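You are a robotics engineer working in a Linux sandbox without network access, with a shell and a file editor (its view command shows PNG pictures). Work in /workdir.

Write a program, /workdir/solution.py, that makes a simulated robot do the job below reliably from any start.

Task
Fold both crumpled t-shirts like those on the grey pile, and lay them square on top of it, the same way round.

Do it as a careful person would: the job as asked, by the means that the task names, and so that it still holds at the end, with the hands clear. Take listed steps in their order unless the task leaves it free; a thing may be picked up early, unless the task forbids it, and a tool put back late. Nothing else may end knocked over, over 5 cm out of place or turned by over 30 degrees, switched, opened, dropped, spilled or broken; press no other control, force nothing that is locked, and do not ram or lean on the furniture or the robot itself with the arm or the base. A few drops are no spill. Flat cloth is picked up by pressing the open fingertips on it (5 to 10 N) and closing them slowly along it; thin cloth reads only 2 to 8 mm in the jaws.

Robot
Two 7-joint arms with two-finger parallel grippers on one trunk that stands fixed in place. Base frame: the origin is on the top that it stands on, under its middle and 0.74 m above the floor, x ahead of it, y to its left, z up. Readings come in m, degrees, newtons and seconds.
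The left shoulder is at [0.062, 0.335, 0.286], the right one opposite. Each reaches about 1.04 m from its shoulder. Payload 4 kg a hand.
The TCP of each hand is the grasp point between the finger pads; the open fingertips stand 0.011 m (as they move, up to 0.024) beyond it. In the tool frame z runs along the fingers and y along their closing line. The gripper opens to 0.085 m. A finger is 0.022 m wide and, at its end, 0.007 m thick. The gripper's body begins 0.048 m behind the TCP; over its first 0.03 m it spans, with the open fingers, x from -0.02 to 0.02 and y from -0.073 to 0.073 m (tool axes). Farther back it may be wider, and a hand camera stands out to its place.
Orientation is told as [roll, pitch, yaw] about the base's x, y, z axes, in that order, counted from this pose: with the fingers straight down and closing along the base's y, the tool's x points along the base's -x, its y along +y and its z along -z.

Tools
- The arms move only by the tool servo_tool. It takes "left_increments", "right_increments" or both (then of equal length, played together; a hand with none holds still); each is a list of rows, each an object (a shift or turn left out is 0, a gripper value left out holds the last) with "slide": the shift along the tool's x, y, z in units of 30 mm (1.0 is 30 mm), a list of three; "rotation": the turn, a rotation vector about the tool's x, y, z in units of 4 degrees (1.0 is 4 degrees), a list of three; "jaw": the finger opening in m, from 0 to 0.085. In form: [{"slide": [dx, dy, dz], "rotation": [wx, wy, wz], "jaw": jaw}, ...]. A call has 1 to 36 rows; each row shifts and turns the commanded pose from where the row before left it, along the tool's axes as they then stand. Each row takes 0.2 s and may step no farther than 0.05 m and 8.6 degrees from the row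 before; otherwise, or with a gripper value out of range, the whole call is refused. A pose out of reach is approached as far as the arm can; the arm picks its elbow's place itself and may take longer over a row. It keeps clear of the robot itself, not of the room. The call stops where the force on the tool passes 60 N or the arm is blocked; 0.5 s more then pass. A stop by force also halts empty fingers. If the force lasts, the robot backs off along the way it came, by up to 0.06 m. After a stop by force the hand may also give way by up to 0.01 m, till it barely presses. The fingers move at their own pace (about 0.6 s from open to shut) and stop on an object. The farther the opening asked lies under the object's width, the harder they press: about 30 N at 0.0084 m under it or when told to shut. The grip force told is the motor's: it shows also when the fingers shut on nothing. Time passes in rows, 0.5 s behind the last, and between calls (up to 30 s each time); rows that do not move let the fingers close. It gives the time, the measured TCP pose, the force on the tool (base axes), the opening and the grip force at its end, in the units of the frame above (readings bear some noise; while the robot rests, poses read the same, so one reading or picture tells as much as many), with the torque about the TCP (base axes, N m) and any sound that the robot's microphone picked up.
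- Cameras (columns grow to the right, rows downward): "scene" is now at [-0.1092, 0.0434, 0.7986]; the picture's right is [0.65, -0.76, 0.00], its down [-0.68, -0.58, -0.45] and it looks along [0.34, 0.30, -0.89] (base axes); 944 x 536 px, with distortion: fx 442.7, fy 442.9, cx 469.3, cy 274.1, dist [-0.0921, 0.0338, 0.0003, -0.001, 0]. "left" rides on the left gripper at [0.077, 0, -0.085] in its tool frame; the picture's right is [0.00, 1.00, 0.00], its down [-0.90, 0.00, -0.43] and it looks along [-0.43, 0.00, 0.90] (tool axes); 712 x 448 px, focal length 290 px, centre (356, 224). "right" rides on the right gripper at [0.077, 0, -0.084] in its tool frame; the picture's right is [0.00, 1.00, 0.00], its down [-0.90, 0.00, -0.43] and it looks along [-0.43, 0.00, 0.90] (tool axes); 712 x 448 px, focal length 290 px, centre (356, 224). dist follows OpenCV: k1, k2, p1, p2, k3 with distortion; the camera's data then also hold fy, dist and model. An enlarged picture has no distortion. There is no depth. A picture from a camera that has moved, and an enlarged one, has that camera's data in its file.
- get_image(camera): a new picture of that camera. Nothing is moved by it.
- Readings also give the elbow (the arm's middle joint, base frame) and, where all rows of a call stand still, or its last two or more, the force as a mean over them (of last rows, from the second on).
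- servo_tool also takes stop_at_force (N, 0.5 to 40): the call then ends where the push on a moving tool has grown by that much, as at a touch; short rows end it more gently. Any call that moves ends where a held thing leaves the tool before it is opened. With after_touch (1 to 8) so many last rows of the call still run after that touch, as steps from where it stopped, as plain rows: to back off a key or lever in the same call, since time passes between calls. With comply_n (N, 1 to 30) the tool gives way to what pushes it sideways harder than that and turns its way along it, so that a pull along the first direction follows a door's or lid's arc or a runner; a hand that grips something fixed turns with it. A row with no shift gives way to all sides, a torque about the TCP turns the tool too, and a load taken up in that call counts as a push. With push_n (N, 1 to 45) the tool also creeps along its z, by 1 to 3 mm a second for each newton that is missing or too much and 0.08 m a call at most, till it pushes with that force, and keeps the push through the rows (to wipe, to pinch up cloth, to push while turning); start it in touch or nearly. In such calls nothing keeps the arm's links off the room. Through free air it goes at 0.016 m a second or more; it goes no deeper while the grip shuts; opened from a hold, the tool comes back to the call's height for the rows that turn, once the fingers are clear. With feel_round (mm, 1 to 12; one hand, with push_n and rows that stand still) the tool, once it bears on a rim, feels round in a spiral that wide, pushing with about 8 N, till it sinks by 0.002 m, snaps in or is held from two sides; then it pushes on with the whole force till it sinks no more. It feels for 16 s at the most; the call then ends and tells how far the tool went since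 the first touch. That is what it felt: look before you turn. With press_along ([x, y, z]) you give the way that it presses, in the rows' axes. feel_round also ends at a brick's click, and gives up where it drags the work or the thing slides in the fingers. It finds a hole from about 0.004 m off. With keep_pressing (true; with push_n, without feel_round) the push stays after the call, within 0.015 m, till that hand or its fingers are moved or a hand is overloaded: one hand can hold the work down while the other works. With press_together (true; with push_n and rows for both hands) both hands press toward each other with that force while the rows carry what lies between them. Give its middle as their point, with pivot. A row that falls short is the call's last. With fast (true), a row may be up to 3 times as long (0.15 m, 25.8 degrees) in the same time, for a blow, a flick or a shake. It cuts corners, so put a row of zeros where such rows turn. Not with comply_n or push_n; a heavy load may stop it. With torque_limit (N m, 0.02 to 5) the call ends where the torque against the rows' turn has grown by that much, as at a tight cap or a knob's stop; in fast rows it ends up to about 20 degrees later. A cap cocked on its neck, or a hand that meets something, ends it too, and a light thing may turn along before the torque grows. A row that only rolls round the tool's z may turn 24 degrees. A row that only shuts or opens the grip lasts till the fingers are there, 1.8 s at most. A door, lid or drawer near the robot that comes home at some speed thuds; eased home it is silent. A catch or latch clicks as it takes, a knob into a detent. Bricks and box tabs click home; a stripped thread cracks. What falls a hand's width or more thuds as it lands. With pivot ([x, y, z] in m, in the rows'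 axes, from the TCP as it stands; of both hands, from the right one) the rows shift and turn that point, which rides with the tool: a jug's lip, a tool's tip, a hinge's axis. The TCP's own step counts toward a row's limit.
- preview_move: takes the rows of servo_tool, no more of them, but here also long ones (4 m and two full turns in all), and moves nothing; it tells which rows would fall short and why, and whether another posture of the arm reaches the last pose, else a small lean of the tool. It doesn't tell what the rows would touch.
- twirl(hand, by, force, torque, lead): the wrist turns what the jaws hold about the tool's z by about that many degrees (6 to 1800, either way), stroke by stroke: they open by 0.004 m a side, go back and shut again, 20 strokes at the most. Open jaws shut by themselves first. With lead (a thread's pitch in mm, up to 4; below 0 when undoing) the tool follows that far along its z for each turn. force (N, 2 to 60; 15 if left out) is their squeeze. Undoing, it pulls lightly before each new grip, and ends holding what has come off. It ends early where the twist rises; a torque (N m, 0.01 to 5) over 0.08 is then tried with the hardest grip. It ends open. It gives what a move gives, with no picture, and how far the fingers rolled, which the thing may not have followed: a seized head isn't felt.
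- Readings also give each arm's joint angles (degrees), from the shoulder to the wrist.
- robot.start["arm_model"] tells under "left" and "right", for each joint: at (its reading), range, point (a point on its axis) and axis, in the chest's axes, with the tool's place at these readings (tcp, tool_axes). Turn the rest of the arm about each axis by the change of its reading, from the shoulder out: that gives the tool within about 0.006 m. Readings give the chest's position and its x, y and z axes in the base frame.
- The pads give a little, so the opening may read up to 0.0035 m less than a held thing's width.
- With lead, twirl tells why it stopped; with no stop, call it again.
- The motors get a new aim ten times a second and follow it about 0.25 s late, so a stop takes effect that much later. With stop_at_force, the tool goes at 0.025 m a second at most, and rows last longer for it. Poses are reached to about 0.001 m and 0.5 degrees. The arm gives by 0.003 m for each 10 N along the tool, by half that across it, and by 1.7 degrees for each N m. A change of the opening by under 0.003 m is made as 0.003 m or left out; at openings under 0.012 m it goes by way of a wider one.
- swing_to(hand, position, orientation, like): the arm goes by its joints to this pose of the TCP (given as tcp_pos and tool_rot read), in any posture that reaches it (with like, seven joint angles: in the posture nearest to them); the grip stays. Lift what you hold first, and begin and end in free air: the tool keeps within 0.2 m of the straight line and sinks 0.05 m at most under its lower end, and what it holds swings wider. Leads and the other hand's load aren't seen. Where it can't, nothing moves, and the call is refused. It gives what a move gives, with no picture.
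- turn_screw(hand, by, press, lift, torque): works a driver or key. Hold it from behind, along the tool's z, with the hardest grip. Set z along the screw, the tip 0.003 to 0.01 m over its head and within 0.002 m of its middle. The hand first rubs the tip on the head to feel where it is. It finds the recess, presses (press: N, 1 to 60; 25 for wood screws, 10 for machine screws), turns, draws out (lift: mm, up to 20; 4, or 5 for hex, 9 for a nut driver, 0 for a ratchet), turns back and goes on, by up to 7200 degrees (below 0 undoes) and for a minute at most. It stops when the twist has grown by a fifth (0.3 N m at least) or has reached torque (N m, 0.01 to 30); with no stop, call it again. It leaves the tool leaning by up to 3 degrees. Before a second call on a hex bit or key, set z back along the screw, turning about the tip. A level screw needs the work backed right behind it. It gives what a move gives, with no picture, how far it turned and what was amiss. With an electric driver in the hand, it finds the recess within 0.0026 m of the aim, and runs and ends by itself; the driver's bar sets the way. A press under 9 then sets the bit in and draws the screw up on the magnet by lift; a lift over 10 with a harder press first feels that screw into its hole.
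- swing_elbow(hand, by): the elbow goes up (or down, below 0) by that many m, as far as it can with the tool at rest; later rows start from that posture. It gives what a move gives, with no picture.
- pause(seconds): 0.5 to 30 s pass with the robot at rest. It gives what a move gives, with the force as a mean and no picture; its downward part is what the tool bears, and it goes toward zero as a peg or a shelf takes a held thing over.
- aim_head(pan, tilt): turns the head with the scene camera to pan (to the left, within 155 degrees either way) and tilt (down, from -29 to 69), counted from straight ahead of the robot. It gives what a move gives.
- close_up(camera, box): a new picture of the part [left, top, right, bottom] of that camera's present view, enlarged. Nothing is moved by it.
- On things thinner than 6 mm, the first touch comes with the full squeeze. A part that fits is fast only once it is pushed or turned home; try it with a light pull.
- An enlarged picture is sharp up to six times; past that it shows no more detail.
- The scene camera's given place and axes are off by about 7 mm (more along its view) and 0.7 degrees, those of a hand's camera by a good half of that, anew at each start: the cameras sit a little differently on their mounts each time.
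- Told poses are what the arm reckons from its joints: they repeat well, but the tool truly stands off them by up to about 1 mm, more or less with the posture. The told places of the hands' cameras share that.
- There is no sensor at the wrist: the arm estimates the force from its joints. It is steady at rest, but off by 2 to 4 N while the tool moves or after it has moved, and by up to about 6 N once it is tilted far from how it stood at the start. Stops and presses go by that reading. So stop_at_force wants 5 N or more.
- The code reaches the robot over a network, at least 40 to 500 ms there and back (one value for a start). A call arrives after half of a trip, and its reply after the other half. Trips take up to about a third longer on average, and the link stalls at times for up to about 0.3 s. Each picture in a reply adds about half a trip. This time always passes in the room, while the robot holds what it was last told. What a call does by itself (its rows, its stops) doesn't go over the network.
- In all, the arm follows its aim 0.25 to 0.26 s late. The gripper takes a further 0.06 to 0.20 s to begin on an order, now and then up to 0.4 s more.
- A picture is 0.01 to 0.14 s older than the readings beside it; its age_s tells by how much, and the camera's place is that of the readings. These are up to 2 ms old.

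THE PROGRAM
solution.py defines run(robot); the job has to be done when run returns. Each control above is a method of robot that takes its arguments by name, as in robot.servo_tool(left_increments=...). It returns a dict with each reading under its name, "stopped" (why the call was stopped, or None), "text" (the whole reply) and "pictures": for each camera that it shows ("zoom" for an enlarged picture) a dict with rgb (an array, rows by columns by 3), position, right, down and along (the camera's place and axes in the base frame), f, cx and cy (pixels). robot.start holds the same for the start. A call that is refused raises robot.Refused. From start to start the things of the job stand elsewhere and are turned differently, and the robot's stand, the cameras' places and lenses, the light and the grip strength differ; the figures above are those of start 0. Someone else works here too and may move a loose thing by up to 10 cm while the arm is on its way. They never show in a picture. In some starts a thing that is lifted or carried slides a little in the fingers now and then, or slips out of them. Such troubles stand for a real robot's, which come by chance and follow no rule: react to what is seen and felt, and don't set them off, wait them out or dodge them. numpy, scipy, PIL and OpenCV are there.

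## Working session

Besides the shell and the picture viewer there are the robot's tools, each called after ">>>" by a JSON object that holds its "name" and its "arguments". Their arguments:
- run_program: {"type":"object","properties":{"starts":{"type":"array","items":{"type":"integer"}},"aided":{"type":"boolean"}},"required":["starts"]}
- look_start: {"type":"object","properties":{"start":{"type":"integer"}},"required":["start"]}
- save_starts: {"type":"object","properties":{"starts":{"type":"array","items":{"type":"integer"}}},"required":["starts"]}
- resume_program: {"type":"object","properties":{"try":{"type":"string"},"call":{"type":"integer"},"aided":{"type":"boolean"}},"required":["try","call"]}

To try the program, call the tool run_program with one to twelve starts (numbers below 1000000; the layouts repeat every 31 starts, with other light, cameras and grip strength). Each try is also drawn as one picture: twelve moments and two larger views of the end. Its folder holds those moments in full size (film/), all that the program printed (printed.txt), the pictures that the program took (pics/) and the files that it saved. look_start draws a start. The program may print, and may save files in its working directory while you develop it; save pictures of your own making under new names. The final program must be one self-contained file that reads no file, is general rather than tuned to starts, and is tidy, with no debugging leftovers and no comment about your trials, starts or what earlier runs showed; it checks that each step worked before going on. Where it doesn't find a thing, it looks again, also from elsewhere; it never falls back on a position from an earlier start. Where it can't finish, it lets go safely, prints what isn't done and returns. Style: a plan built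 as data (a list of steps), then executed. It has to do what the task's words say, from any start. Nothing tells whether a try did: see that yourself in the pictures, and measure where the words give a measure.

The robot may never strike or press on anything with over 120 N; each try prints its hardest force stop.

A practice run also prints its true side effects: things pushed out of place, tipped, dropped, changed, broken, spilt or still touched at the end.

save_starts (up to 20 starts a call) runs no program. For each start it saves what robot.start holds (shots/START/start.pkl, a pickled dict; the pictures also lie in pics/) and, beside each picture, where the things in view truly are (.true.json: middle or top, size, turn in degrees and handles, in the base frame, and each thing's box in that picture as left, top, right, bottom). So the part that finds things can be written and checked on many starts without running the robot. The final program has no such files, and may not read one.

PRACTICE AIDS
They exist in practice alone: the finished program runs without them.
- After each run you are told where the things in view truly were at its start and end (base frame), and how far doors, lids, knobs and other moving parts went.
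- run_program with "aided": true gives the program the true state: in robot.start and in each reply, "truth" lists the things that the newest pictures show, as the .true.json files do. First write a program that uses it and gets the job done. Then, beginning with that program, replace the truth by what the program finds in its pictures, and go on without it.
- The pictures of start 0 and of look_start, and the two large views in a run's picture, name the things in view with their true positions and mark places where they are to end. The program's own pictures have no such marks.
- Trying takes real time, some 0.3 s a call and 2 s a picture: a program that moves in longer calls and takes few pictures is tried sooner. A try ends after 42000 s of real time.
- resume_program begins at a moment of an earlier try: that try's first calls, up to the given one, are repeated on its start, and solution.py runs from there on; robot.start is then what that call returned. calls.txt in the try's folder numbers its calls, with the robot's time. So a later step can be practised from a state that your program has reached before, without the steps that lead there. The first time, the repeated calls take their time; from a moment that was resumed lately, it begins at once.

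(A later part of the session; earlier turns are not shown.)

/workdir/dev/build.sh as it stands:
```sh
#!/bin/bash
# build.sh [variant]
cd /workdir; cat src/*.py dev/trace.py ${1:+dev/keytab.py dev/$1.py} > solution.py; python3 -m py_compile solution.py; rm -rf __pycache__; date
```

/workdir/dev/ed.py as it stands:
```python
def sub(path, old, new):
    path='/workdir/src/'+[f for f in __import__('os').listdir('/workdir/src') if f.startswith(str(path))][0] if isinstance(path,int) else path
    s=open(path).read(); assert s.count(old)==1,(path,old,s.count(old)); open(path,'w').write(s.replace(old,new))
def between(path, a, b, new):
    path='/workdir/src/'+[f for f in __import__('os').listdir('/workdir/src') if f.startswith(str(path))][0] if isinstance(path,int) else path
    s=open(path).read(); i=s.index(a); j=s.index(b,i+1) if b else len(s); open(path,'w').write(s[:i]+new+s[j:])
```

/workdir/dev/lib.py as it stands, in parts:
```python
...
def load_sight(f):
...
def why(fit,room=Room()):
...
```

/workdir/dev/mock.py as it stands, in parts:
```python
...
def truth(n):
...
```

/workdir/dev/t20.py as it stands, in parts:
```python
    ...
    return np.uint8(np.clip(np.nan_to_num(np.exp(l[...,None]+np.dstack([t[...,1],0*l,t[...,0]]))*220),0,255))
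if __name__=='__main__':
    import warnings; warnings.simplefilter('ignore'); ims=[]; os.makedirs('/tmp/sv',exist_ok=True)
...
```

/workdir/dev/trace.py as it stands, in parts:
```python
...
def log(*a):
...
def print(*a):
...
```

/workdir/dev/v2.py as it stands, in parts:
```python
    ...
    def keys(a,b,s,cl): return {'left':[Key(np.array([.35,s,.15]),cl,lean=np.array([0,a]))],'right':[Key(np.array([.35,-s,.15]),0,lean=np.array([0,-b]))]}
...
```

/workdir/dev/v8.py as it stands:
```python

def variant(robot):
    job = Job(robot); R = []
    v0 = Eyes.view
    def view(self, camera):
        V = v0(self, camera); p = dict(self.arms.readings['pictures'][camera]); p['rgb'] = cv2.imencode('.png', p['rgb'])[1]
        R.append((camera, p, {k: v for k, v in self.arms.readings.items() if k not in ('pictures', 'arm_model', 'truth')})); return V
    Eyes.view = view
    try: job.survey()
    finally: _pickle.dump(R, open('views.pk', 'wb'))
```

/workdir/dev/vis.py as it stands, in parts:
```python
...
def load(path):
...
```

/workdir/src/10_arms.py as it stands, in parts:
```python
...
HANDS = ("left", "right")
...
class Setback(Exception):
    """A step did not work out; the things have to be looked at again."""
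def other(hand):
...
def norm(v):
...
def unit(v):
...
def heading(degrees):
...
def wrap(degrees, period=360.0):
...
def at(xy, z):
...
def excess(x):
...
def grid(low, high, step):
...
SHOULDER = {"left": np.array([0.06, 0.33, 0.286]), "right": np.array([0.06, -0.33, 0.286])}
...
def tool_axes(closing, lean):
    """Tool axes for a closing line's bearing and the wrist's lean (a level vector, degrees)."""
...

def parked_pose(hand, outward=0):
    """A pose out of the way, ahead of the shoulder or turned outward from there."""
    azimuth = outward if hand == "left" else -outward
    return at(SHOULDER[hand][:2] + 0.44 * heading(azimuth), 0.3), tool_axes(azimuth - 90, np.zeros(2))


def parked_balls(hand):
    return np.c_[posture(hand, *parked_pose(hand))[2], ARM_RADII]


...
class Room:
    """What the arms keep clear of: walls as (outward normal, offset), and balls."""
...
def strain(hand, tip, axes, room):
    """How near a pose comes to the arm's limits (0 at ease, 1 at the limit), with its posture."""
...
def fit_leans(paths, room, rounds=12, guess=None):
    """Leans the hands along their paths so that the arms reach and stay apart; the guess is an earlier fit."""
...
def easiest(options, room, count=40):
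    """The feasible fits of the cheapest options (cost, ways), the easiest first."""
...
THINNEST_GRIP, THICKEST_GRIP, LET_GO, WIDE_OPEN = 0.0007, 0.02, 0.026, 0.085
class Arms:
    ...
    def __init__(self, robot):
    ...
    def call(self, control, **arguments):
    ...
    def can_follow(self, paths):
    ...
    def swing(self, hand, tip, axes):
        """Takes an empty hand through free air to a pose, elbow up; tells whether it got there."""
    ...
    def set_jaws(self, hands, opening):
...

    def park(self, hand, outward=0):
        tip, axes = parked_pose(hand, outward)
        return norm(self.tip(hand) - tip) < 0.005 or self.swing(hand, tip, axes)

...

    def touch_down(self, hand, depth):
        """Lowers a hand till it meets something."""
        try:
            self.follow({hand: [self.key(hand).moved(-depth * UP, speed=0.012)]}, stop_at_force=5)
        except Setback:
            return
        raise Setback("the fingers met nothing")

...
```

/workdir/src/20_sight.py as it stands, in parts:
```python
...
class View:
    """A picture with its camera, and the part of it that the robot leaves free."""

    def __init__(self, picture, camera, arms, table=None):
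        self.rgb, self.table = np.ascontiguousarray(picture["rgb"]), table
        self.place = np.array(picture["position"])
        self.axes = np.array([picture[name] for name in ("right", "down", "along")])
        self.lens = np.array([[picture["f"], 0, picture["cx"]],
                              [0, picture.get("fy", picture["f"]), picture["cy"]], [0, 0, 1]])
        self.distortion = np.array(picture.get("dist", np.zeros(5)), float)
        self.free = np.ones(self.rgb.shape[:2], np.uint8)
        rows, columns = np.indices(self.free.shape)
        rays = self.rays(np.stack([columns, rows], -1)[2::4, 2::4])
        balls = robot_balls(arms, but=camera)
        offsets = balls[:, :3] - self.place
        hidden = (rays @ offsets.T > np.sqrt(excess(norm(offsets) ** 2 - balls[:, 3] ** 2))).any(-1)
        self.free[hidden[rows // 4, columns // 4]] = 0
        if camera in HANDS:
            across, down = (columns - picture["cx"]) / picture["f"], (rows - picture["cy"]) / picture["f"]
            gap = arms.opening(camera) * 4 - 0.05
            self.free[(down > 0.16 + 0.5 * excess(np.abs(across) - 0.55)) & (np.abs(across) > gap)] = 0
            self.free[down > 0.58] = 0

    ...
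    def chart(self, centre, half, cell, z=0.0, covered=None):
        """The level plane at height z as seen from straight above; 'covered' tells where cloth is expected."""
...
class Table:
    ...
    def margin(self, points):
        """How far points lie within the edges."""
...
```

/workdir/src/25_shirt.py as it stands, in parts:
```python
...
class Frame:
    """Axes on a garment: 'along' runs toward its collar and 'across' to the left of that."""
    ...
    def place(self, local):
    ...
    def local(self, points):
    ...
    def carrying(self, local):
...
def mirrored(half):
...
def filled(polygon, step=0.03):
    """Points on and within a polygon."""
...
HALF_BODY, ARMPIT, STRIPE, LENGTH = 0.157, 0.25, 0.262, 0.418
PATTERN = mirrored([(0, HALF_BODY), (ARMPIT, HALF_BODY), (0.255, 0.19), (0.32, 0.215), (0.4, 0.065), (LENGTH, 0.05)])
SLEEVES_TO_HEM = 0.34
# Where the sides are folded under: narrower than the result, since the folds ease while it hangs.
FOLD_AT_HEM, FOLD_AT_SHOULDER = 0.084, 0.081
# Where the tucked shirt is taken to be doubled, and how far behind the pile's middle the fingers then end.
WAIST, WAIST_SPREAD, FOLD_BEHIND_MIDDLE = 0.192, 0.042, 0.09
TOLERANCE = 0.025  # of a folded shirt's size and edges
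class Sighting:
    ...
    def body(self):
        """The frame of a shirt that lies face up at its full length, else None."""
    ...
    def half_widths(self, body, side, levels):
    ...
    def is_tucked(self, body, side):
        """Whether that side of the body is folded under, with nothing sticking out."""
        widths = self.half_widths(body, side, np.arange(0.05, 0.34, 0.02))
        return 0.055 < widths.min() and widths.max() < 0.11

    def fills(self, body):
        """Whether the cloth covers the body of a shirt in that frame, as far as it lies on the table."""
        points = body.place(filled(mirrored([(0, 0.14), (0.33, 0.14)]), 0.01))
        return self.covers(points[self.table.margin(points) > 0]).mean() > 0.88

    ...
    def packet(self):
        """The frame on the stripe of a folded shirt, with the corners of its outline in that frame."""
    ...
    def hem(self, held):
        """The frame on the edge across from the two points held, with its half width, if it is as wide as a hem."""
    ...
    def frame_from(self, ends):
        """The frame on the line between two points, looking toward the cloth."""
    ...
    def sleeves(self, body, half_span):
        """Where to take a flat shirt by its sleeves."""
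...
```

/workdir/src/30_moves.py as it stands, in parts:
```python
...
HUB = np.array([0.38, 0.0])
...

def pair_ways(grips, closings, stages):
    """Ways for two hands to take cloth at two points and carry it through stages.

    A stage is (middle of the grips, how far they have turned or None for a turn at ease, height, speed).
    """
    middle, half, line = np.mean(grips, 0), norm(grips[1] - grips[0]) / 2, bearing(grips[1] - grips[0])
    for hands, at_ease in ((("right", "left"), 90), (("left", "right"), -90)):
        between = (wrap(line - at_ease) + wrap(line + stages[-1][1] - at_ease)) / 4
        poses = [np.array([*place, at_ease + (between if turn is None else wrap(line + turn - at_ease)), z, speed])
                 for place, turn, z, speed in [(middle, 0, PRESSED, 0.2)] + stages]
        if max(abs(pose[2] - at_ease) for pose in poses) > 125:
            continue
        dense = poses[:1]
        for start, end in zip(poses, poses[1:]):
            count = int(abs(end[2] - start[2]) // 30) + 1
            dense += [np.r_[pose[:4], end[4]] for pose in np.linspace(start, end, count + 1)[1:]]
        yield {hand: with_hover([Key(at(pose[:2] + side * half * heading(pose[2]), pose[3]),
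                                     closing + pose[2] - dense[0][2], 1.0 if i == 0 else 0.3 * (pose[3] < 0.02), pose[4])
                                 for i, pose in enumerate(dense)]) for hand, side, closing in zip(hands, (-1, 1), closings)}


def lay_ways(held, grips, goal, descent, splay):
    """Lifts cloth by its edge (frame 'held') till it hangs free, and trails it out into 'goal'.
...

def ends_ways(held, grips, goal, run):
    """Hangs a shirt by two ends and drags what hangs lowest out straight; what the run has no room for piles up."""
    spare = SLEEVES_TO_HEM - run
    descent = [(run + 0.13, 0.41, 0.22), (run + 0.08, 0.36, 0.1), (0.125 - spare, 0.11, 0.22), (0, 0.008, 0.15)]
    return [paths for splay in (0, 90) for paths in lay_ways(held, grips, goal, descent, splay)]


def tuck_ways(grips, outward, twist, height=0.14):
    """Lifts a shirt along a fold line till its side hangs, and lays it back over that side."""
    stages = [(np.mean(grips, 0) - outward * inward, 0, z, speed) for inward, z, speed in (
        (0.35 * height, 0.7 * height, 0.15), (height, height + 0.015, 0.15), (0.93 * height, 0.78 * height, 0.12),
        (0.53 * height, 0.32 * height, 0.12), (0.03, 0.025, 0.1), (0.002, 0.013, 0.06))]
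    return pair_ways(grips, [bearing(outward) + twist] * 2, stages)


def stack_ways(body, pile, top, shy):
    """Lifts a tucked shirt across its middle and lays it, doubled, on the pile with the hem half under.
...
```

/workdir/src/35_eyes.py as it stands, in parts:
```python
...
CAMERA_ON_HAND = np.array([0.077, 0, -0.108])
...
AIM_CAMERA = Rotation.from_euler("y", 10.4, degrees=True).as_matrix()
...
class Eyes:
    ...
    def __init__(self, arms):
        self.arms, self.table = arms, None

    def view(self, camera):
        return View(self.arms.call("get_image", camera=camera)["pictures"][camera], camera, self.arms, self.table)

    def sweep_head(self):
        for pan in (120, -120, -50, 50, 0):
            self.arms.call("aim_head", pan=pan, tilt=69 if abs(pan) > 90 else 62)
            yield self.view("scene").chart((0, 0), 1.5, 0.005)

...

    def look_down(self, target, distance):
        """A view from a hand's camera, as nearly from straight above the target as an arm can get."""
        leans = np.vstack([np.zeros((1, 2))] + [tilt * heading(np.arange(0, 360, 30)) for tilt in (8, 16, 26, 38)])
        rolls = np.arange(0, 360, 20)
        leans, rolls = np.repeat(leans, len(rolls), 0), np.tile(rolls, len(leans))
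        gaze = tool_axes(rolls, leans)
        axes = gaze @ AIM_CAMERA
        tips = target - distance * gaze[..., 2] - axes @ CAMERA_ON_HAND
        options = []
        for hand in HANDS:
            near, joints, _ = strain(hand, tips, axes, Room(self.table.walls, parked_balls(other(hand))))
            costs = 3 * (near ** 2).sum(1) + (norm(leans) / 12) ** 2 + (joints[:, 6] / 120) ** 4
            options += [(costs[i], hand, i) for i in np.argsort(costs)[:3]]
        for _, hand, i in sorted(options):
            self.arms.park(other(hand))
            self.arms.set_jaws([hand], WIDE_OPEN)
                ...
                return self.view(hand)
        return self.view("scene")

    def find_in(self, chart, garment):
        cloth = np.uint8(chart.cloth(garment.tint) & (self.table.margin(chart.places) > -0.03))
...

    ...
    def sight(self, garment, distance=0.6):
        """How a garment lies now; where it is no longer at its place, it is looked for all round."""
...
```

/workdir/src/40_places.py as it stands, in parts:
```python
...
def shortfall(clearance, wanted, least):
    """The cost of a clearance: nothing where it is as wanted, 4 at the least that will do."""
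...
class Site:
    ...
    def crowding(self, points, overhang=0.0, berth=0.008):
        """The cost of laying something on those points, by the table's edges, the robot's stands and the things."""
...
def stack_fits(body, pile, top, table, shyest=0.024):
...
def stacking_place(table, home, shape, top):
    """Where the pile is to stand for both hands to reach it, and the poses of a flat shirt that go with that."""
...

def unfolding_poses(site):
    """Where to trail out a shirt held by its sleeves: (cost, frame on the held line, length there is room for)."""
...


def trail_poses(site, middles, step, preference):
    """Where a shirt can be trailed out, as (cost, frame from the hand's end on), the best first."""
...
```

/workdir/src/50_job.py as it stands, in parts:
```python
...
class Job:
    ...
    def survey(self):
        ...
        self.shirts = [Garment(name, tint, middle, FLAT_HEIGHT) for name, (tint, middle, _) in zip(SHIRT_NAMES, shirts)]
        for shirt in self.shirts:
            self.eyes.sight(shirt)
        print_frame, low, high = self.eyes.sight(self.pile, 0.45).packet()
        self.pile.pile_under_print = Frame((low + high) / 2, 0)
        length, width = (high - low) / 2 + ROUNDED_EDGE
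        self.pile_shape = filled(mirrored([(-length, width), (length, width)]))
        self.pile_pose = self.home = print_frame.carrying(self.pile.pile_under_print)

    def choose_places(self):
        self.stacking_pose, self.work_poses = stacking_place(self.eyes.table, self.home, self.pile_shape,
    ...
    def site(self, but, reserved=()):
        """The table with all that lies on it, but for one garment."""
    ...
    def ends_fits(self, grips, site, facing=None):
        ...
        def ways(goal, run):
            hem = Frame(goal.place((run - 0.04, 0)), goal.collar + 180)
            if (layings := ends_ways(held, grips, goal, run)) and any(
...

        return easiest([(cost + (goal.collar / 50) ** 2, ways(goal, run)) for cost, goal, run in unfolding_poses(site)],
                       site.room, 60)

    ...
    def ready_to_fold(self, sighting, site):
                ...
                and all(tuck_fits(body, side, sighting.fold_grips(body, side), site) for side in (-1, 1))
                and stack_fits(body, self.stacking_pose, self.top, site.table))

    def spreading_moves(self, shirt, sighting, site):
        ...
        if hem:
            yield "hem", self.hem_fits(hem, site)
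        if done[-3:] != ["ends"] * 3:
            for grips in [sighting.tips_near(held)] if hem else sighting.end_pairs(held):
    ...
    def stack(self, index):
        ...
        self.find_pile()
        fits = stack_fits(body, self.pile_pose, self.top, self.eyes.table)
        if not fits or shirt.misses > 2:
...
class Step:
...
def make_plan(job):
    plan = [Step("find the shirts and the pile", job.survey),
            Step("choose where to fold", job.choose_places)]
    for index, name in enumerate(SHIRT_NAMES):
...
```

View /workdir/dev/a.png

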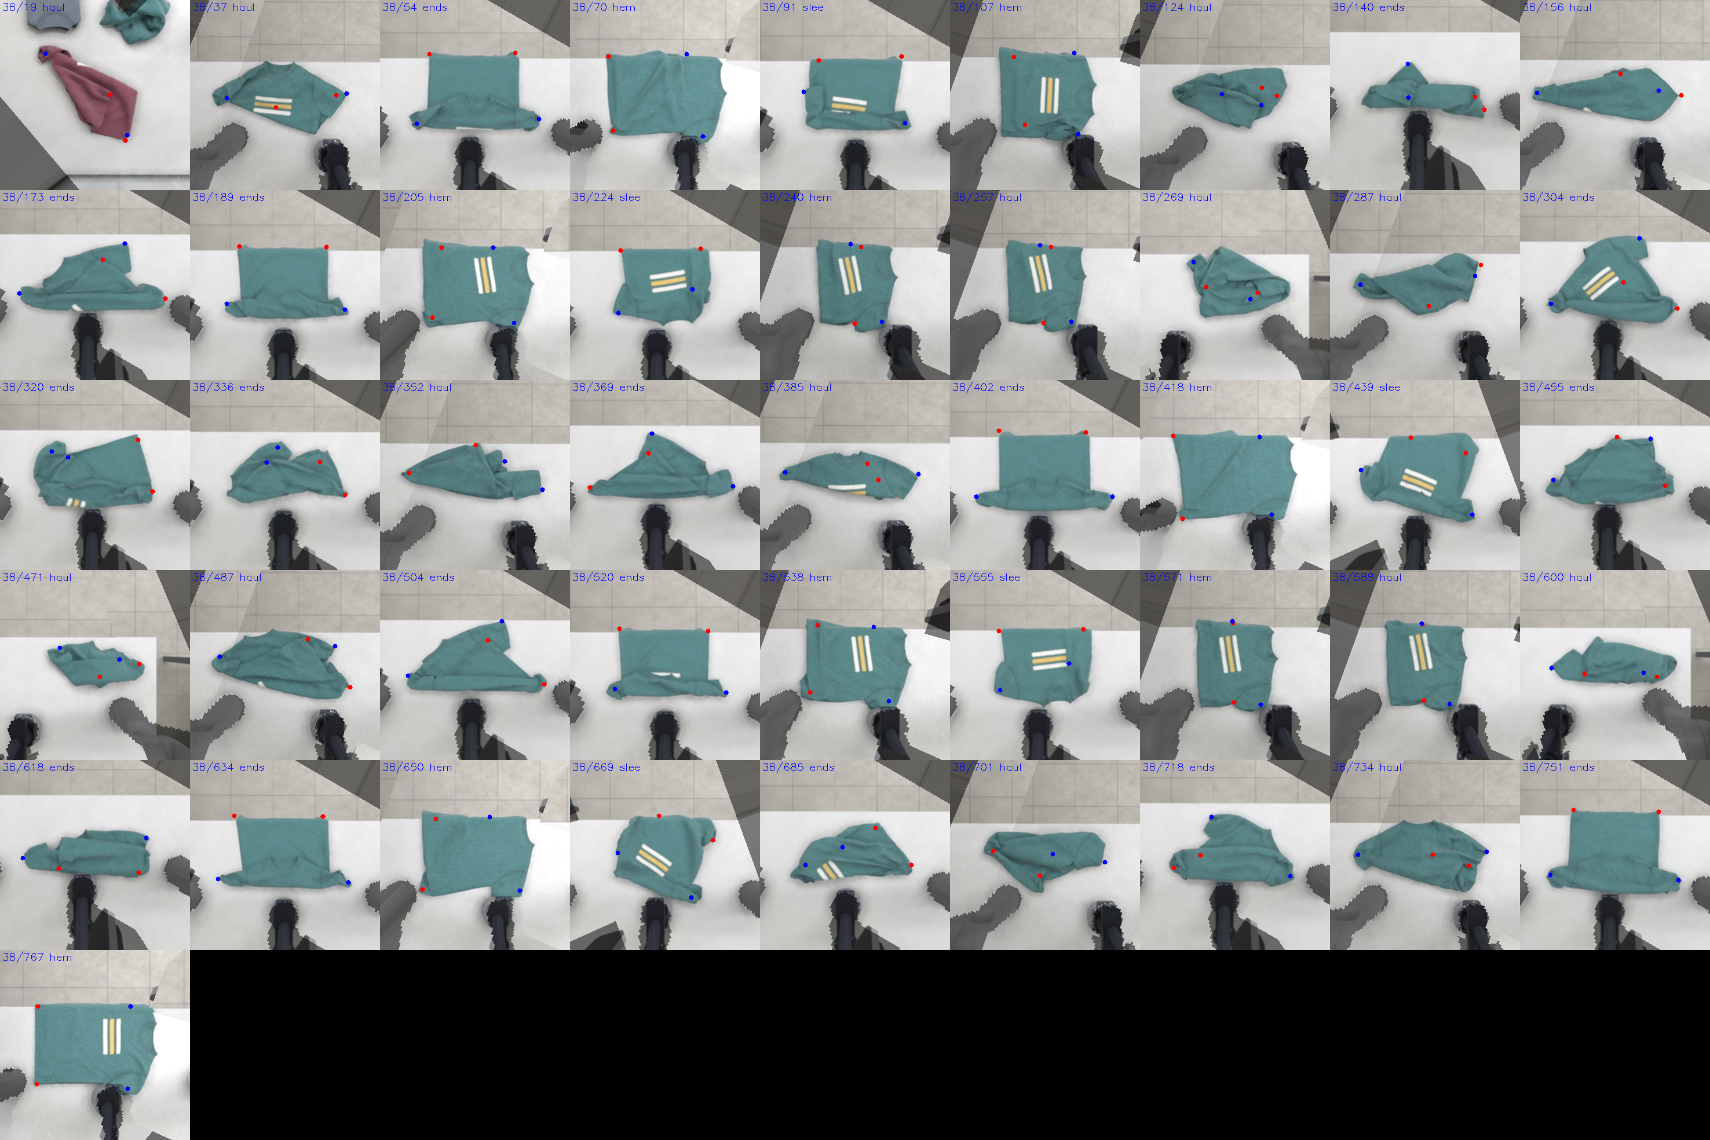

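```bash
cd /workdir && export OMP_NUM_THREADS=1 && cat dev/ds.py && cat dev/mock.py && python3 - <<'EOF'
exec(open('/workdir/dev/lib.py').read())
import re
for d in sorted(glob.glob('runs/035*')):
    L=open(d+'/log.txt').read(); fs=sorted(glob.glob(d+'/s*.pkl')); o=[]
    for m in re.finditer(r'^# (\d+) r\d+ (ends|sleeves) \[\(',L,re.M):
        n=int(m[1]); f=[f for f in fs if int(f[-8:-4])>n+8]
        r=re.search(r'l7: \[([^\]]*)\].*r7: \[([^\]]*)\]',L[m.end():])
        if not f or not r: continue
        H=np.array([[float(x) for x in r[i].split()][:2] for i in (1,2)]); S=load_sight(f[0])
        if S.hem(H):
            F=S.frame_from(H); C=np.array(S.truth['own_corners'][:2]); o.append(f"{n}{m[2][0]} x{F.origin[0]*1000:.0f} a{wrap(F.collar):.0f} w{norm(H[0]-H[1])*1000:.0f} d{((F.local(C[:,:2])[:,0]+excess(-C[:,2]))*1000).round()}")
    print(d[-2:],*o,sep=' | ')
EOF
```

```text
exec(open('/workdir/dev/lib.py').read())
import re
def dataset(*globs):
    "sightings after spreading moves: (name, move, held, sighting, next move)"
    for d in [f for g in globs for f in sorted(glob.glob('/workdir/runs/'+g))]:
        L=open(d+'/log.txt').read(); fs=sorted(glob.glob(d+'/s*.pkl')); M=list(re.finditer(r'^# (\d+) r\d+ (\w+) \[\(',L,re.M))
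        for m,nx in zip(M,M[1:]+[None]):
            if m[2] not in('haul','ends','hem','shoulders','sleeves'): continue
            part=L[m.end():nx.start() if nx else None]; rel=re.findall(r'^\[\d+\] servo_t .*  [lr]7: .*w0\.02.*',part,re.M); f=[f for f in fs if int(f[-8:-4])>int(m[1])+8]
            if not rel or not f or 'Setback' in part: continue
            held=np.array([[float(x) for x in p.split()[:2]] for p in re.findall(r'[lr]7: \[([^\]]*)\]',rel[0])])
            yield d[-11:].split('/')[-1].replace('_start','/')+'/'+m[1],m[2],held,load_sight(f[0]),nx and nx[2]
exec(open('/workdir/dev/lib.py').read())
import traceback
YAW=(1,3,4,5,9,11,12,16,26,29)
FRONT={**{n:.51 for n in(2,17,18,19,20,23,27,28)},**{n:.46 for n in(0,8,14,15,21,24,25,30)},13:.41,6:.36,10:.36,22:.36,7:.31,**{n:.36 for n in YAW}}
def truth(n):
    T={}
    for f in glob.glob(f'/workdir/shots/{n}/pics/*.true.json'):
        for t in json.load(open(f))['things']: T[t['name'][:3]]=t
    return T
class World:
    def __init__(s,n):
        T=truth(n); s.rng=np.random.default_rng(n+int(sys.argv[2]) if len(sys.argv)>2 else n)
        if n not in PILES or n==2:
            a=45 if n in YAW else 90; PILES[n]=(*(heading(a-90)*(FRONT[n]-.181)+heading(a)*(heading(a)@T['tea']['centre'][:2]+.3)),a)
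        s.table=table_of(n); s.pile=Frame(np.array(PILES[n][:2]),PILES[n][2]+91); s.home=s.pile.origin.copy(); s.S={}; s.top=None
        for k in('red','tea'):
            c=np.array(T[k]['centre'][:2]); F=Frame(c,bearing(T[k]['own_corners'][3][:2]-c))
            s.S[k]=dict(poly=F.place(np.vstack([[.135,0],.1*heading(np.arange(40,330,20))])),body=None,up=False)
COL=dict(red=(130,62,75),tea=(50,88,90),grey=(90,97,112))
class MView:
    def chart(s,centre,half,cell,z=0,covered=None):
        st=np.arange(-half,half,cell); P=np.stack(np.meshgrid(st,st),-1)+centre; on=W.table.margin(P)>0
        im=np.where(on[...,None],220,150).repeat(3,2).astype(np.uint8); fill=lambda p,c:cv2.fillPoly(im,[np.int32(np.round((p-P[0,0])/cell))],c)
        fill(W.pile.place(mirrored([(-.109,.089),(.109,.089)])),COL[W.top or 'grey']); fill(W.pile.place(mirrored([(-.059,.061),(-.045,.061)])),(215,170,85))
        for k,S in W.S.items():
            fill(S['poly'],COL[k])
            if S['up'] and not S.get('hid'): fill(S['body'].place(mirrored([(STRIPE-.007,.061),(STRIPE+.007,.061)])),(215,170,85))
        return Chart(P,im,on|True,on)
Eyes.view=lambda s,c:MView()
class MRobot:
    class Refused(Exception): pass
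    def __init__(s,n): s.start=pickle.load(open(f'/workdir/shots/{n}/start.pkl','rb')); s.r=dict(s.start); s.n=0
    def out(s,**k): s.n+=1; return {**s.r,'stopped':None,'text':'',**k}
    def aim_head(s,**k): return s.out()
    pause=preview_move=aim_head
    def swing_to(s,hand,position,orientation,like): s.r[hand+'_tcp_pos']=position; s.r[hand+'_tool_rot']=orientation; return s.out()
    def servo_tool(s,**k):
        for h in HANDS:
            p=np.array(s.r[h+'_tcp_pos']); R=Rotation.from_euler('xyz',s.r[h+'_tool_rot'],degrees=True).as_matrix()@FINGERS_DOWN
            for r in k.get(h+'_increments',[]):
                assert norm(np.array(r['slide']))*.03<=.05 and norm(np.array(r['rotation']))*4<=8.6,r
                p=p+R@r['slide']*.03; R=R@Rotation.from_rotvec(np.array(r['rotation'])*4,degrees=True).as_matrix()
                if 'jaw' in r: assert 0<=r['jaw']<=.085,r; s.r[h+'_width']=max(.003,r['jaw']+.0002)
            s.r[h+'_tcp_pos']=p.tolist(); s.r[h+'_tool_rot']=Rotation.from_matrix(R@FINGERS_DOWN).as_euler('xyz',degrees=True).tolist()
        return s.out(stopped='force' if 'stop_at_force' in k else None)
_carry=Job.carry
def carry(s,name,shirt,sighting,fits):
    fr=sys._getframe(1); k='red' if shirt.tint[0]>0 else 'tea'; S=W.S[k]
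    OUT.append(f"{name[:4]} "+(f"{fits[0].cost:.0f}/{fits[0].worst:.1f}" if fits else 'NONE'))
    assert len(shirt.moves)<12
    _carry(s,name,shirt,sighting,fits); P=list(fits[0].paths.values()); m=lambda i:np.mean([p[i].tip[:2] for p in P],0)
    if len(P)==1:
        S.update(poly=Frame(m(-2),bearing(m(-4)-m(-2))).place(mirrored([(-.015,.005),(.15,.09),(.3,.09),(.45,.005)])),up=False); OUT[-1]+=str(np.round((m(-2)+m(-4))/2,2))
    elif name in('ends','hem','sleeves'):
        ln=lambda i:P[1][i].tip[:2]-P[0][i].tip[:2]
        d=left_of(unit(ln(-2))); sg=np.sign(d@(m(-5)-m(-2))); d*=sg
        if name!='hem': B=Frame(m(-5)-.17*d,bearing(-d)); up=(k=='red')^(len(sys.argv)>2) if name=='ends' else S['up']^(sg==np.sign(left_of(ln(1))@S['body'].along)); OUT[-1]+=f' g{bearing(d):.0f}'; poly=np.minimum(PATTERN,[norm(m(-5)-m(-2))-.145,1])
        else: B=Frame(m(-2)-d*.01,bearing(d)); up=S['up']^(sg!=np.sign(left_of(ln(1))@S['body'].along)); poly=PATTERN; OUT[-1]+=f' c{B.collar%360:.0f}{np.round(B.place((.21,0)),2)}'
        S.update(poly=B.place(poly),body=B,up=up,hid=name!='hem')
    elif name.startswith('tuck'):
        sd=fr.f_locals['side']; L=S['body'].local(resampled(S['poly'],.005)); L[:,1]=sd*np.minimum(sd*L[:,1],.09); S['poly']=S['body'].place(L)
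    else: W.top=k; del W.S[k]; OUT[-1]+=str(np.round(W.pile.origin,2))
Job.carry=carry
_go=Arms.go_to_start
def go(s,fits,*a):
    name=sys._getframe(1).f_code.co_name
    if 'pile' in name:
        OUT.append(name[:3]+(f" {list(fits[0].paths)[0][0]}{fits[0].cost:.0f}/{fits[0].worst:.1f}" if fits else ' NONE'))
        if fits: k=list(fits[0].paths.values())[0]; W.pile.origin=W.pile.origin+(k[-1].tip-k[0].tip)[:2]
    return _go(s,fits,*a)
Arms.go_to_start=go
_hf=Job.hem_fits
def hf(s,hem,site):
    f=_hf(s,hem,site)
    if not f:
        __name__='x'; G=dict(__name__='x'); exec(open('/workdir/dev/t12.py').read(),G)
        OUT.append(f'NOHEM{hem[0].origin.round(2)}c{hem[0].collar:.0f} '+__import__('re').sub(r' roll.*?\] lean.*?\]','',why(G['best'](hem_ways(*hem,s.work_poses[0][1]),site.room),site.room)))
    return f
Job.hem_fits=hf
_rf=Job.ready_to_fold
def rf(s,S,site):
    r=_rf(s,S,site); B=S.body()
    if B and not r: OUT.append(f"NR open{[int(S.is_open(B,d)) for d in(-1,1)]} tuck{[len(tuck_fits(B,d,S.fold_grips(B,d),site)) for d in(-1,1)]} w{[S.half_widths(B,d,(.06,.13,.2)) for d in(-1,1)]} st{len(s.stack_fits(B,s.stacking_pose))} c{B.collar:.0f}")
    return r
Job.ready_to_fold=rf
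for n in eval(sys.argv[1]):
    W=World(n); OUT=[]; t=time.time(); _p=print; print=lambda x:OUT.append('!'+x.split(':')[-1][:25]) if 'Setback' in x or not OUT[-1].startswith('!') else None
    R=MRobot(n)
    try: run(R)
    except Exception: OUT.append("LOOP" if "len(shirt.moves)" in traceback.format_exc() else traceback.format_exc()[-500:])
    print=_p; print(n,'%.0fs'%(time.time()-t),R.n,' | '.join(dict.fromkeys(OUT)),'END' if not W.S and norm(W.pile.origin-W.home)<.02 else 'FAIL',flush=True)
31
32 | 50e x194 a-15 w441 d[248. 298.] | 162e x225 a-30 w383 d[289. 339.] | 200s x160 a31 w387 d[248. 272.] | 457e x194 a-15 w459 d[280. 276.] | 495s x200 a44 w376 d[243. 267.] | 726e x193 a-15 w477 d[287. 284.] | 764s x161 a31 w388 d[277. 260.]
37 | 55e x147 a0 w423 d[235. 235.] | 92s x103 a0 w305 d[349. 320.] | 129s x103 a7 w288 d[370. 386.] | 212e x148 a0 w482 d[271. 262.] | 253s x103 a5 w291 d[385. 389.] | 371e x104 a0 w396 d[340. 331.] | 404s x103 a6 w282 d[371. 400.] | 678e x103 a0 w395 d[338. 328.]
38 | 54e x110 a-0 w453 d[245. 253.] | 91s x98 a-0 w234 d[312. 343.] | 189e x98 a-0 w383 d[314. 287.] | 224s x110 a-2 w246 d[407. 344.] | 402e x110 a-0 w469 d[269. 261.] | 520e x98 a0 w368 d[297. 303.] | 555s x110 a-2 w236 d[379. 345.] | 634e x98 a0 w403 d[271. 301.] | 751e x110 a0 w455 d[223. 229.]
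44
59 | 37e x160 a30 w445 d[258. 276.] | 74s x236 a-62 w339 d[280. 284.] | 105e x180 a45 w406 d[314. 329.] | 230e x138 a30 w421 d[276. 325.] | 269s x226 a-61 w333 d[325. 322.] | 300e x209 a30 w368 d[334. 315.]
```

```bash
cd /workdir && export OMP_NUM_THREADS=1 && cat > dev/t22.py <<'EOF'
exec(open('/workdir/dev/lib.py').read())
import re
def best(ways,room):
    out=[]
    for paths in ways:
        for flips in itertools.product((0,180),repeat=len(paths)):
            out.append(fit_leans({h:[replace(k,closing=k.closing+f) for k in K] for (h,K),f in zip(paths.items(),flips)},room,15))
    return min(out,key=lambda f:f.cost)
if __name__=='__main__':
    S=load_sight(sorted(f for f in glob.glob('runs/035_start37/s076*.pkl') if pickle.load(open(f,'rb'))['key']=='tea')[0]); B=S.body(); G=load_sight('runs/035_start37/s0767.pkl'); P=G.packet()[0].carrying(Frame(np.array([.05,-.005]),0)); T=S.table
    H=load_sight('runs/035_start37/s0018.pkl').packet()[0].carrying(Frame(np.array([.05,-.005]),0))
    print(B,P,H,T.offsets); t=time.time()
    SP,WP=stacking_place(T,H,filled(mirrored([(-.116,.098),(.116,.098)])),.065); print(time.time()-t,SP,[(round(c,1),b.origin,b.collar) for c,b in WP])
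    R=Room(T.walls)
    for b,p in((B,P),(B,SP),(WP[0][1],P),(WP[0][1],SP)):
        for shy in (0,.024): print(shy,why(best(stack_ways(b,p,.04,shy),R),R))
EOF
python3 dev/t22.py
```

```text
Frame(origin=array([ 0.239, -0.267]), collar=np.float64(88.65618161440639)) Frame(origin=array([0.244, 0.556]), collar=np.float64(-178.77536071149868)) Frame(origin=array([0.188, 0.778]), collar=np.float64(-178.4088578291228)) [0.369 0.986 0.421 0.591]
33.775479316711426 Frame(origin=array([0.245, 0.551]), collar=np.float64(-178.4088578291228)) [(np.float64(0.0), array([ 0.245, -0.179]), 90), (np.float64(0.4), array([ 0.245, -0.209]), 90), (np.float64(0.8), array([ 0.245, -0.149]), 90), (np.float64(3.7), array([ 0.25 , -0.239]), 90), (np.float64(3.4), array([0.245, 0.179]), 270)]
0 88.0/1.68 l j2@5.5=0.2 roll[-41 -34 -37 -43 -42 -31 -15 -10 -10 -16 -30 -36 -42] lean[23, 25, 25, 29, 32, 31, 23, 4, 4, 6, 8, 7, 4] ; r fix0@6.0=0.7 roll[-106 -158 -110  -84  -59  -15   30   27   29   30   31   35   27] lean[19, 18, 18, 14, 13, 28, 54, 46, 44, 40, 35, 36, 40] ; gap b15@6.0=-0.012
0.024 22.3/1.07 l j2@5.5=0.2 roll[-41 -34 -38 -44 -44 -34 -18 -15 -14 -19 -31 -37 -43] lean[23, 24, 24, 27, 28, 28, 19, 4, 5, 6, 8, 7, 4] ; r near@1.0=0.4 roll[-106 -159 -111  -87  -63  -23   26   24   25   27   30   34   26] lean[20, 18, 18, 16, 16, 25, 47, 43, 41, 38, 35, 36, 41] ; gap b15@6.0=0.004
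0 87.3/1.67 l j2@5.5=0.2 roll[-41 -34 -37 -43 -43 -32 -16 -11 -10 -16 -30 -37 -43] lean[23, 24, 25, 28, 30, 31, 23, 4, 5, 7, 8, 7, 4] ; r fix0@6.0=0.7 roll[-106 -158 -110  -85  -61  -16   29   28   29   31   32   36   27] lean[19, 18, 18, 15, 15, 27, 53, 46, 44, 40, 34, 36, 40] ; gap b15@6.0=-0.012
0.024 21.5/1.07 l j2@5.5=0.2 roll[-41 -34 -38 -44 -44 -35 -18 -15 -14 -19 -31 -37 -43] lean[23, 24, 24, 27, 28, 28, 19, 4, 5, 7, 8, 7, 4] ; r near@1.0=0.4 roll[-106 -159 -111  -87  -64  -24   25   25   26   28   31   35   27] lean[20, 18, 18, 16, 16, 24, 46, 42, 40, 37, 35, 36, 40] ; gap b15@6.0=0.004
0 62.6/1.44 l j2@5.5=0.1 roll[-35 -27 -30 -34 -35 -27 -16 -13 -12 -18 -31 -37 -43] lean[22, 23, 24, 30, 31, 29, 20, 4, 5, 6, 8, 7, 4] ; r fix0@6.0=0.5 roll[-106 -142 -111  -83  -53   -1   31   27   29   31   32   36   27] lean[21, 20, 19, 18, 22, 37, 55, 46, 44, 40, 35, 36, 40] ; gap b15@6.0=-0.006
0.024 13.7/0.87 l j2@5.5=0.3 roll[-35 -27 -30 -35 -35 -26 -13 -14 -14 -19 -31 -37 -43] lean[22, 22, 24, 28, 28, 25, 16, 4, 5, 7, 8, 7, 4] ; r far@7.0=0.2 roll[-106 -142 -112  -86  -58  -11   28   23   24   26   29   34   26] lean[21, 20, 19, 19, 22, 33, 49, 42, 40, 37, 35, 36, 40] ; gap b15@6.0=0.009
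0 65.4/1.47 l j2@5.5=0.2 roll[-35 -27 -30 -34 -35 -26 -14 -12 -12 -17 -30 -37 -43] lean[22, 23, 24, 30, 31, 29, 20, 4, 5, 7, 8, 7, 4] ; r fix0@6.0=0.5 roll[-106 -142 -111  -83  -53   -2   31   28   29   31   32   36   27] lean[21, 20, 19, 18, 21, 36, 55, 46, 44, 40, 34, 36, 40] ; gap b15@6.0=-0.007
0.024 13.4/0.89 l j2@5.5=0.2 roll[-35 -27 -30 -35 -36 -30 -20 -18 -18 -22 -33 -38 -44] lean[22, 23, 24, 28, 28, 26, 17, 5, 6, 7, 8, 7, 4] ; r far@7.0=0.2 roll[-106 -142 -112  -85  -57  -10   29   25   26   28   31   35   27] lean[21, 20, 19, 18, 21, 33, 49, 42, 40, 37, 35, 36, 40] ; gap b15@6.0=0.009
```

```bash
cd /workdir && export OMP_NUM_THREADS=1 && cp -r src /tmp/src_035 && python3 - <<'EOF'
exec(open('dev/ed.py').read())
# parking and order of hands
between(10,'    def park(self','    def touch_down','''    def park(self, hand):
        """Takes a hand out of the way, after the other one where that blocks it."""
        def parked(hand):
            tip, axes = parked_pose(hand)
            return norm(self.tip(hand) - tip) < 0.005 or self.swing(hand, tip, axes)

        return parked(hand) or parked(other(hand)) and parked(hand)

    def go_to_start(self, fits, opening):
        """Takes the hands to the start of the first fit that the robot can follow; gives its paths."""
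        for fit in fits[:4]:
            for hand in HANDS:
                self.park(hand)
            self.set_jaws(fit.paths, opening)
            starts = [(hand, keys[0].tip, keys[0].axes) for hand, keys in fit.paths.items()]
            blocked = [start for start in starts if not self.swing(*start)]
            if all(self.swing(*start) for start in blocked) and self.can_follow(fit.paths):
                return fit.paths
        raise Setback("the arms find no way to make the move")

''')
between(10,'def parked_pose','def parked_balls','''def parked_pose(hand):
    """A pose out of the way, ahead of the shoulder."""
    return at(SHOULDER[hand][:2] + (0.44, 0), 0.3), tool_axes(-90, np.zeros(2))


''')
# calibration
sub(20,'''    def __init__(self, picture, camera, arms, table=None):
        self.rgb, self.table = np.ascontiguousarray(picture["rgb"]), table
        self.place = np.array(picture["position"])
        self.axes = np.array([picture[name] for name in ("right", "down", "along")])
''','''    def __init__(self, picture, camera, arms, table=None, offset=(0, 0, 0)):
        self.rgb, self.table = np.ascontiguousarray(picture["rgb"]), table
        self.axes = np.array([picture[name] for name in ("right", "down", "along")])
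        self.place = picture["position"] + offset @ self.axes
''')
between(35,'''        self.arms, self.table = arms, None''','    def sweep_head','''        self.arms, self.table = arms, None
        self.offsets = {camera: np.zeros(3) for camera in ("scene", *HANDS)}  # from their told places

    def view(self, camera):
        picture = self.arms.call("get_image", camera=camera)["pictures"][camera]
        return View(picture, camera, self.arms, self.table, self.offsets[camera])

''')
between(35,'    def look_down','    def find_in','''    def gazes(self, hand, target, distance):
        """A hand's poses with its camera aimed down at the target, by lean and roll: costs, fingertips, axes."""
        leans = np.vstack([np.zeros((1, 2))] + [tilt * heading(np.arange(0, 360, 30)) for tilt in (8, 16, 26, 38)])
        leans = np.repeat(leans[:, None], len(ROLLS), 1)
        gaze = tool_axes(ROLLS, leans)
        axes = gaze @ AIM_CAMERA
        tips = target - distance * gaze[..., 2] - axes @ CAMERA_ON_HAND
        near, joints, _ = strain(hand, tips, axes, Room(self.table.walls, parked_balls(other(hand))))
        return 3 * (near ** 2).sum(-1) + (norm(leans) / 12) ** 2 + (joints[..., 6] / 120) ** 4, tips, axes

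    def view_from(self, hand, tip, axes):
        """The view from a hand's camera in that pose, if the arm gets there."""
        self.arms.park(other(hand))
        self.arms.set_jaws([hand], WIDE_OPEN)
        if self.arms.swing(hand, tip, axes) or self.arms.park(hand) and self.arms.swing(hand, tip, axes):
            return self.view(hand)
        return None

    def look_down(self, target, distance):
        """A view from a hand's camera, as nearly from straight above the target as an arm can get."""
        options = []
        for hand in HANDS:
            costs, tips, axes = self.gazes(hand, target, distance)
            options += [(costs[i], hand, tips[i], axes[i]) for i in sorted(np.ndindex(costs.shape), key=costs.item)[:3]]
        views = (self.view_from(*pose) for _, *pose in sorted(options, key=first))
        return next(filter(None, views), None) or self.view("scene")

    def calibrate(self, hand, garment):
        """Finds how far a hand's camera sits off: rolled half round, it has to see a garment at the same place."""
        costs, tips, axes = self.gazes(hand, at(garment.middle, 0), 0.52)
        half = len(ROLLS) // 2
        lean, roll = np.unravel_index((costs + np.roll(costs, half, 1)).argmin(), costs.shape)
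        middles = []
        for i in (roll, roll - half, roll):
            view = self.view_from(hand, tips[lean, i], axes[lean, i])
            sighting = view and self.find_in(view.chart(garment.middle, 0.3, 0.002), garment)
            if sighting is None:
                return
            middles.append(sighting.middle)
        if norm(middles[2] - middles[0]) > 0.003:
            raise Setback(f"{garment.name} has been moved")
        self.offsets[hand] += view.axes @ at(middles[1] - middles[2], 0) / 2

''')
sub(35,'''.as_matrix()


@dataclass(eq=False)''','''.as_matrix()
ROLLS = np.arange(0, 360, 20)


@dataclass(eq=False)''')
sub(50,'''        for shirt in self.shirts:
            self.eyes.sight(shirt)
        print_frame''','''        for shirt in self.shirts:
            self.eyes.sight(shirt)

    def calibrate(self):
        for hand in HANDS:
            self.eyes.calibrate(hand, min(self.shirts, key=lambda shirt: norm(shirt.middle - parked_pose(hand)[0][:2])))

    def measure_pile(self):
        print_frame''')
sub(50,'''            Step("choose where''','''            Step("calibrate the hands' cameras", job.calibrate),
            Step("measure the pile", job.measure_pile),
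            Step("choose where''')
# strip centring
sub(25,'''    def fills(self''','''    def strip(self, body):
        """The frame along the middle between the two tucked sides."""
        left, right = (self.half_widths(body, side, TUCKED_LEVELS) for side in (1, -1))
        slope, offset = np.polyfit(TUCKED_LEVELS, (left - right) / 2, 1)
        return body.carrying(Frame((0, offset), np.degrees(slope)))

    def fills(self''')
sub(25,'np.arange(0.05, 0.34, 0.02))','TUCKED_LEVELS)')
sub(25,'''0.084, 0.081
''','''0.084, 0.081
TUCKED_LEVELS = np.arange(0.05, 0.34, 0.02)
''')
sub(25,'0.192, 0.042, 0.09','0.189, 0.042, 0.09')
sub(25,'SLEEVES_TO_HEM = 0.34\n','')
sub(50,'fits = stack_fits(body, self.pile_pose','fits = stack_fits(sighting.strip(body), self.pile_pose')
sub(50,'stack_fits(body, self.stacking_pose, self.top, site.table))','stack_fits(body, self.stacking_pose, self.top, site.table, 0.012))')
# bulge
sub(30,'''            dense += [np.r_[pose[:4], end[4]] for pose in np.linspace(start, end, count + 1)[1:]]
''','''            dense += [np.r_[clear_of_arms(pose[:2]), pose[2:4], end[4]]
                      for pose in np.linspace(start, end, count + 1)[1:-1]] + [end]
''')
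sub(30,'def pair_ways','''def clear_of_arms(point):
    """The point, moved outward as far as two hands need to pass the nearer arm's stand."""
    base = min((SHOULDER[hand][:2] for hand in HANDS), key=lambda base: norm(point - base))
    return base + unit(point - base) * max(norm(point - base), 0.22)


def pair_ways''')
# ends descent
between(30,'def ends_ways','def tuck_ways','''def hanging_length(grips):
    """How far a shirt can hang below two points on its shoulders or sleeves."""
    return np.interp(norm(grips[1] - grips[0]), (0.28, 0.39, 0.47), (0.39, 0.34, 0.29))


def ends_ways(held, grips, goal, run):
    """Hangs a shirt by two ends and drags what hangs lowest out straight; what the run has no room for piles up."""
    length = hanging_length(grips)
    before, height = excess(run + 0.045 - length), np.interp(length - run, (0.045, 0.12, 0.2), (0.11, 0.2, 0.27))
    landing = before + 1.3 * (length - height) + 0.03
    descent = [(landing + 0.05, length + 0.08, 0.22), (landing, length + 0.03, 0.1), (before, height, 0.22),
               (0, 0.008, 0.15)]
    return [paths for splay in (0, 90) for paths in lay_ways(held, grips, goal, descent, splay)]


''')
between(40,'def unfolding_poses','def trail_poses','''def unfolding_poses(site, length):
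    """Where to trail out a shirt that hangs by two ends: (cost, frame on the held line, length there is room for)."""
    for run, collar in itertools.product(np.linspace(length, 0.19, 4), range(-120, 121, 15)):
        shape = filled(mirrored([(0, 0.215), (0.06, 0.215), (0.1, HALF_BODY), (run + 0.015, HALF_BODY)]))
        goals = [Frame(middle - run / 2 * heading(collar), collar) for middle in grid((0.17, -0.26), (0.42, 0.3), 0.0125)]
        costs = np.array([site.crowding(goal.place(shape)) + (norm(goal.place((run / 2, 0)) - HUB) / 0.2) ** 2
                          + shortfall(goal.origin[0], 0.16, 0.07) for goal in goals])
        origins = np.array([goal.origin for goal in goals])
        for _ in range(2):
            cost, goal = costs.min() + 30 * (length - run), goals[costs.argmin()]
            costs[norm(origins - goal.origin) < 0.05] = np.inf
            yield cost, goal, run


''')
sub(50,'''        return easiest([(cost + (goal.collar / 50) ** 2, ways(goal, run)) for cost, goal, run in unfolding_poses(site)],
                       site.room, 60)''','''        return easiest([(cost + (goal.collar / 50) ** 2, ways(goal, run))
                        for cost, goal, run in unfolding_poses(site, hanging_length(grips))], site.room, 60)''')
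sub(50,'goal.place((run - 0.04, 0))','goal.place((run - 0.02, 0))')
sub(50,'''        if hem:
            yield "hem"''','''        if hem and site.table.margin(hem[0].place(mirrored([(0, hem[1])]))).min() > 0:
            yield "hem"''')
EOF
python3 dev/t22.py | cut -c1-200; dev/build.sh v8; sed -i 's/try: job.survey()/try: job.survey(); job.calibrate(); job.measure_pile(); log("#", job.eyes.offsets)/' dev/v8.py; dev/build.sh v8
```

```text
Frame(origin=array([ 0.239, -0.267]), collar=np.float64(88.65618161440639)) Frame(origin=array([0.244, 0.556]), collar=np.float64(-178.77536071149868)) Frame(origin=array([0.188, 0.778]), collar=np.fl
32.898942708969116 Frame(origin=array([0.245, 0.551]), collar=np.float64(-178.4088578291228)) [(np.float64(0.0), array([ 0.245, -0.179]), 90), (np.float64(1.8), array([ 0.245, -0.209]), 90), (np.float
0 11.2/0.99 l cam@1.0=0.1 roll[-42 -34 -39 -46 -48 -49 -19 -10  -9 -15 -30 -36 -42] lean[23, 24, 23, 23, 23, 23, 15, 4, 5, 6, 8, 7, 4] ; r near@1.0=0.4 roll[-107 -160 -113  -92  -74  -44    2   24   2
0.024 10.6/0.99 l cam@1.0=0.1 roll[-42 -34 -39 -46 -48 -48 -25 -15 -14 -19 -31 -37 -43] lean[23, 24, 23, 23, 23, 23, 16, 4, 5, 7, 8, 7, 4] ; r near@1.0=0.4 roll[-106 -160 -113  -93  -74  -45   -4   21
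0 11.1/0.98 l cam@1.0=0.1 roll[-42 -34 -39 -46 -48 -49 -20 -11 -10 -16 -30 -36 -42] lean[23, 24, 24, 24, 23, 23, 16, 5, 5, 7, 8, 7, 4] ; r near@1.0=0.4 roll[-106 -159 -113  -92  -74  -44    2   24   2
0.024 10.5/0.99 l cam@1.0=0.1 roll[-42 -34 -39 -46 -48 -47 -24 -15 -14 -19 -31 -37 -43] lean[23, 24, 23, 23, 23, 23, 17, 5, 6, 7, 8, 7, 4] ; r near@1.0=0.4 roll[-106 -160 -113  -93  -74  -44   -3   21
0 9.3/0.55 l j2@7.0=0.0 roll[-35 -27 -32 -38 -40 -41 -15 -11 -10 -16 -30 -36 -42] lean[22, 22, 22, 23, 22, 22, 14, 4, 5, 6, 8, 7, 4] ; r far@7.0=0.2 roll[-107 -144 -115  -93  -73  -37    3   24   27  
0.024 8.8/0.56 l j2@7.0=0.0 roll[-35 -27 -32 -38 -40 -40 -18 -15 -14 -19 -31 -37 -43] lean[22, 22, 22, 23, 22, 21, 13, 4, 5, 7, 8, 7, 4] ; r far@7.0=0.2 roll[-107 -144 -115  -94  -72  -37    0   21   
0 9.2/0.55 l j2@7.0=0.0 roll[-35 -27 -32 -38 -41 -42 -16 -11 -10 -16 -30 -37 -43] lean[22, 22, 22, 23, 22, 22, 15, 5, 5, 7, 8, 7, 4] ; r far@7.0=0.2 roll[-107 -144 -115  -93  -73  -37    3   24   27  
0.024 8.6/0.55 l j2@7.0=0.0 roll[-35 -27 -32 -38 -40 -41 -19 -15 -14 -19 -31 -37 -43] lean[22, 22, 22, 23, 22, 21, 15, 5, 6, 7, 8, 7, 4] ; r far@7.0=0.2 roll[-107 -144 -115  -94  -72  -37    0   21   
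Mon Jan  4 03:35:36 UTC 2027
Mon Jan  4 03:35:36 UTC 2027
```

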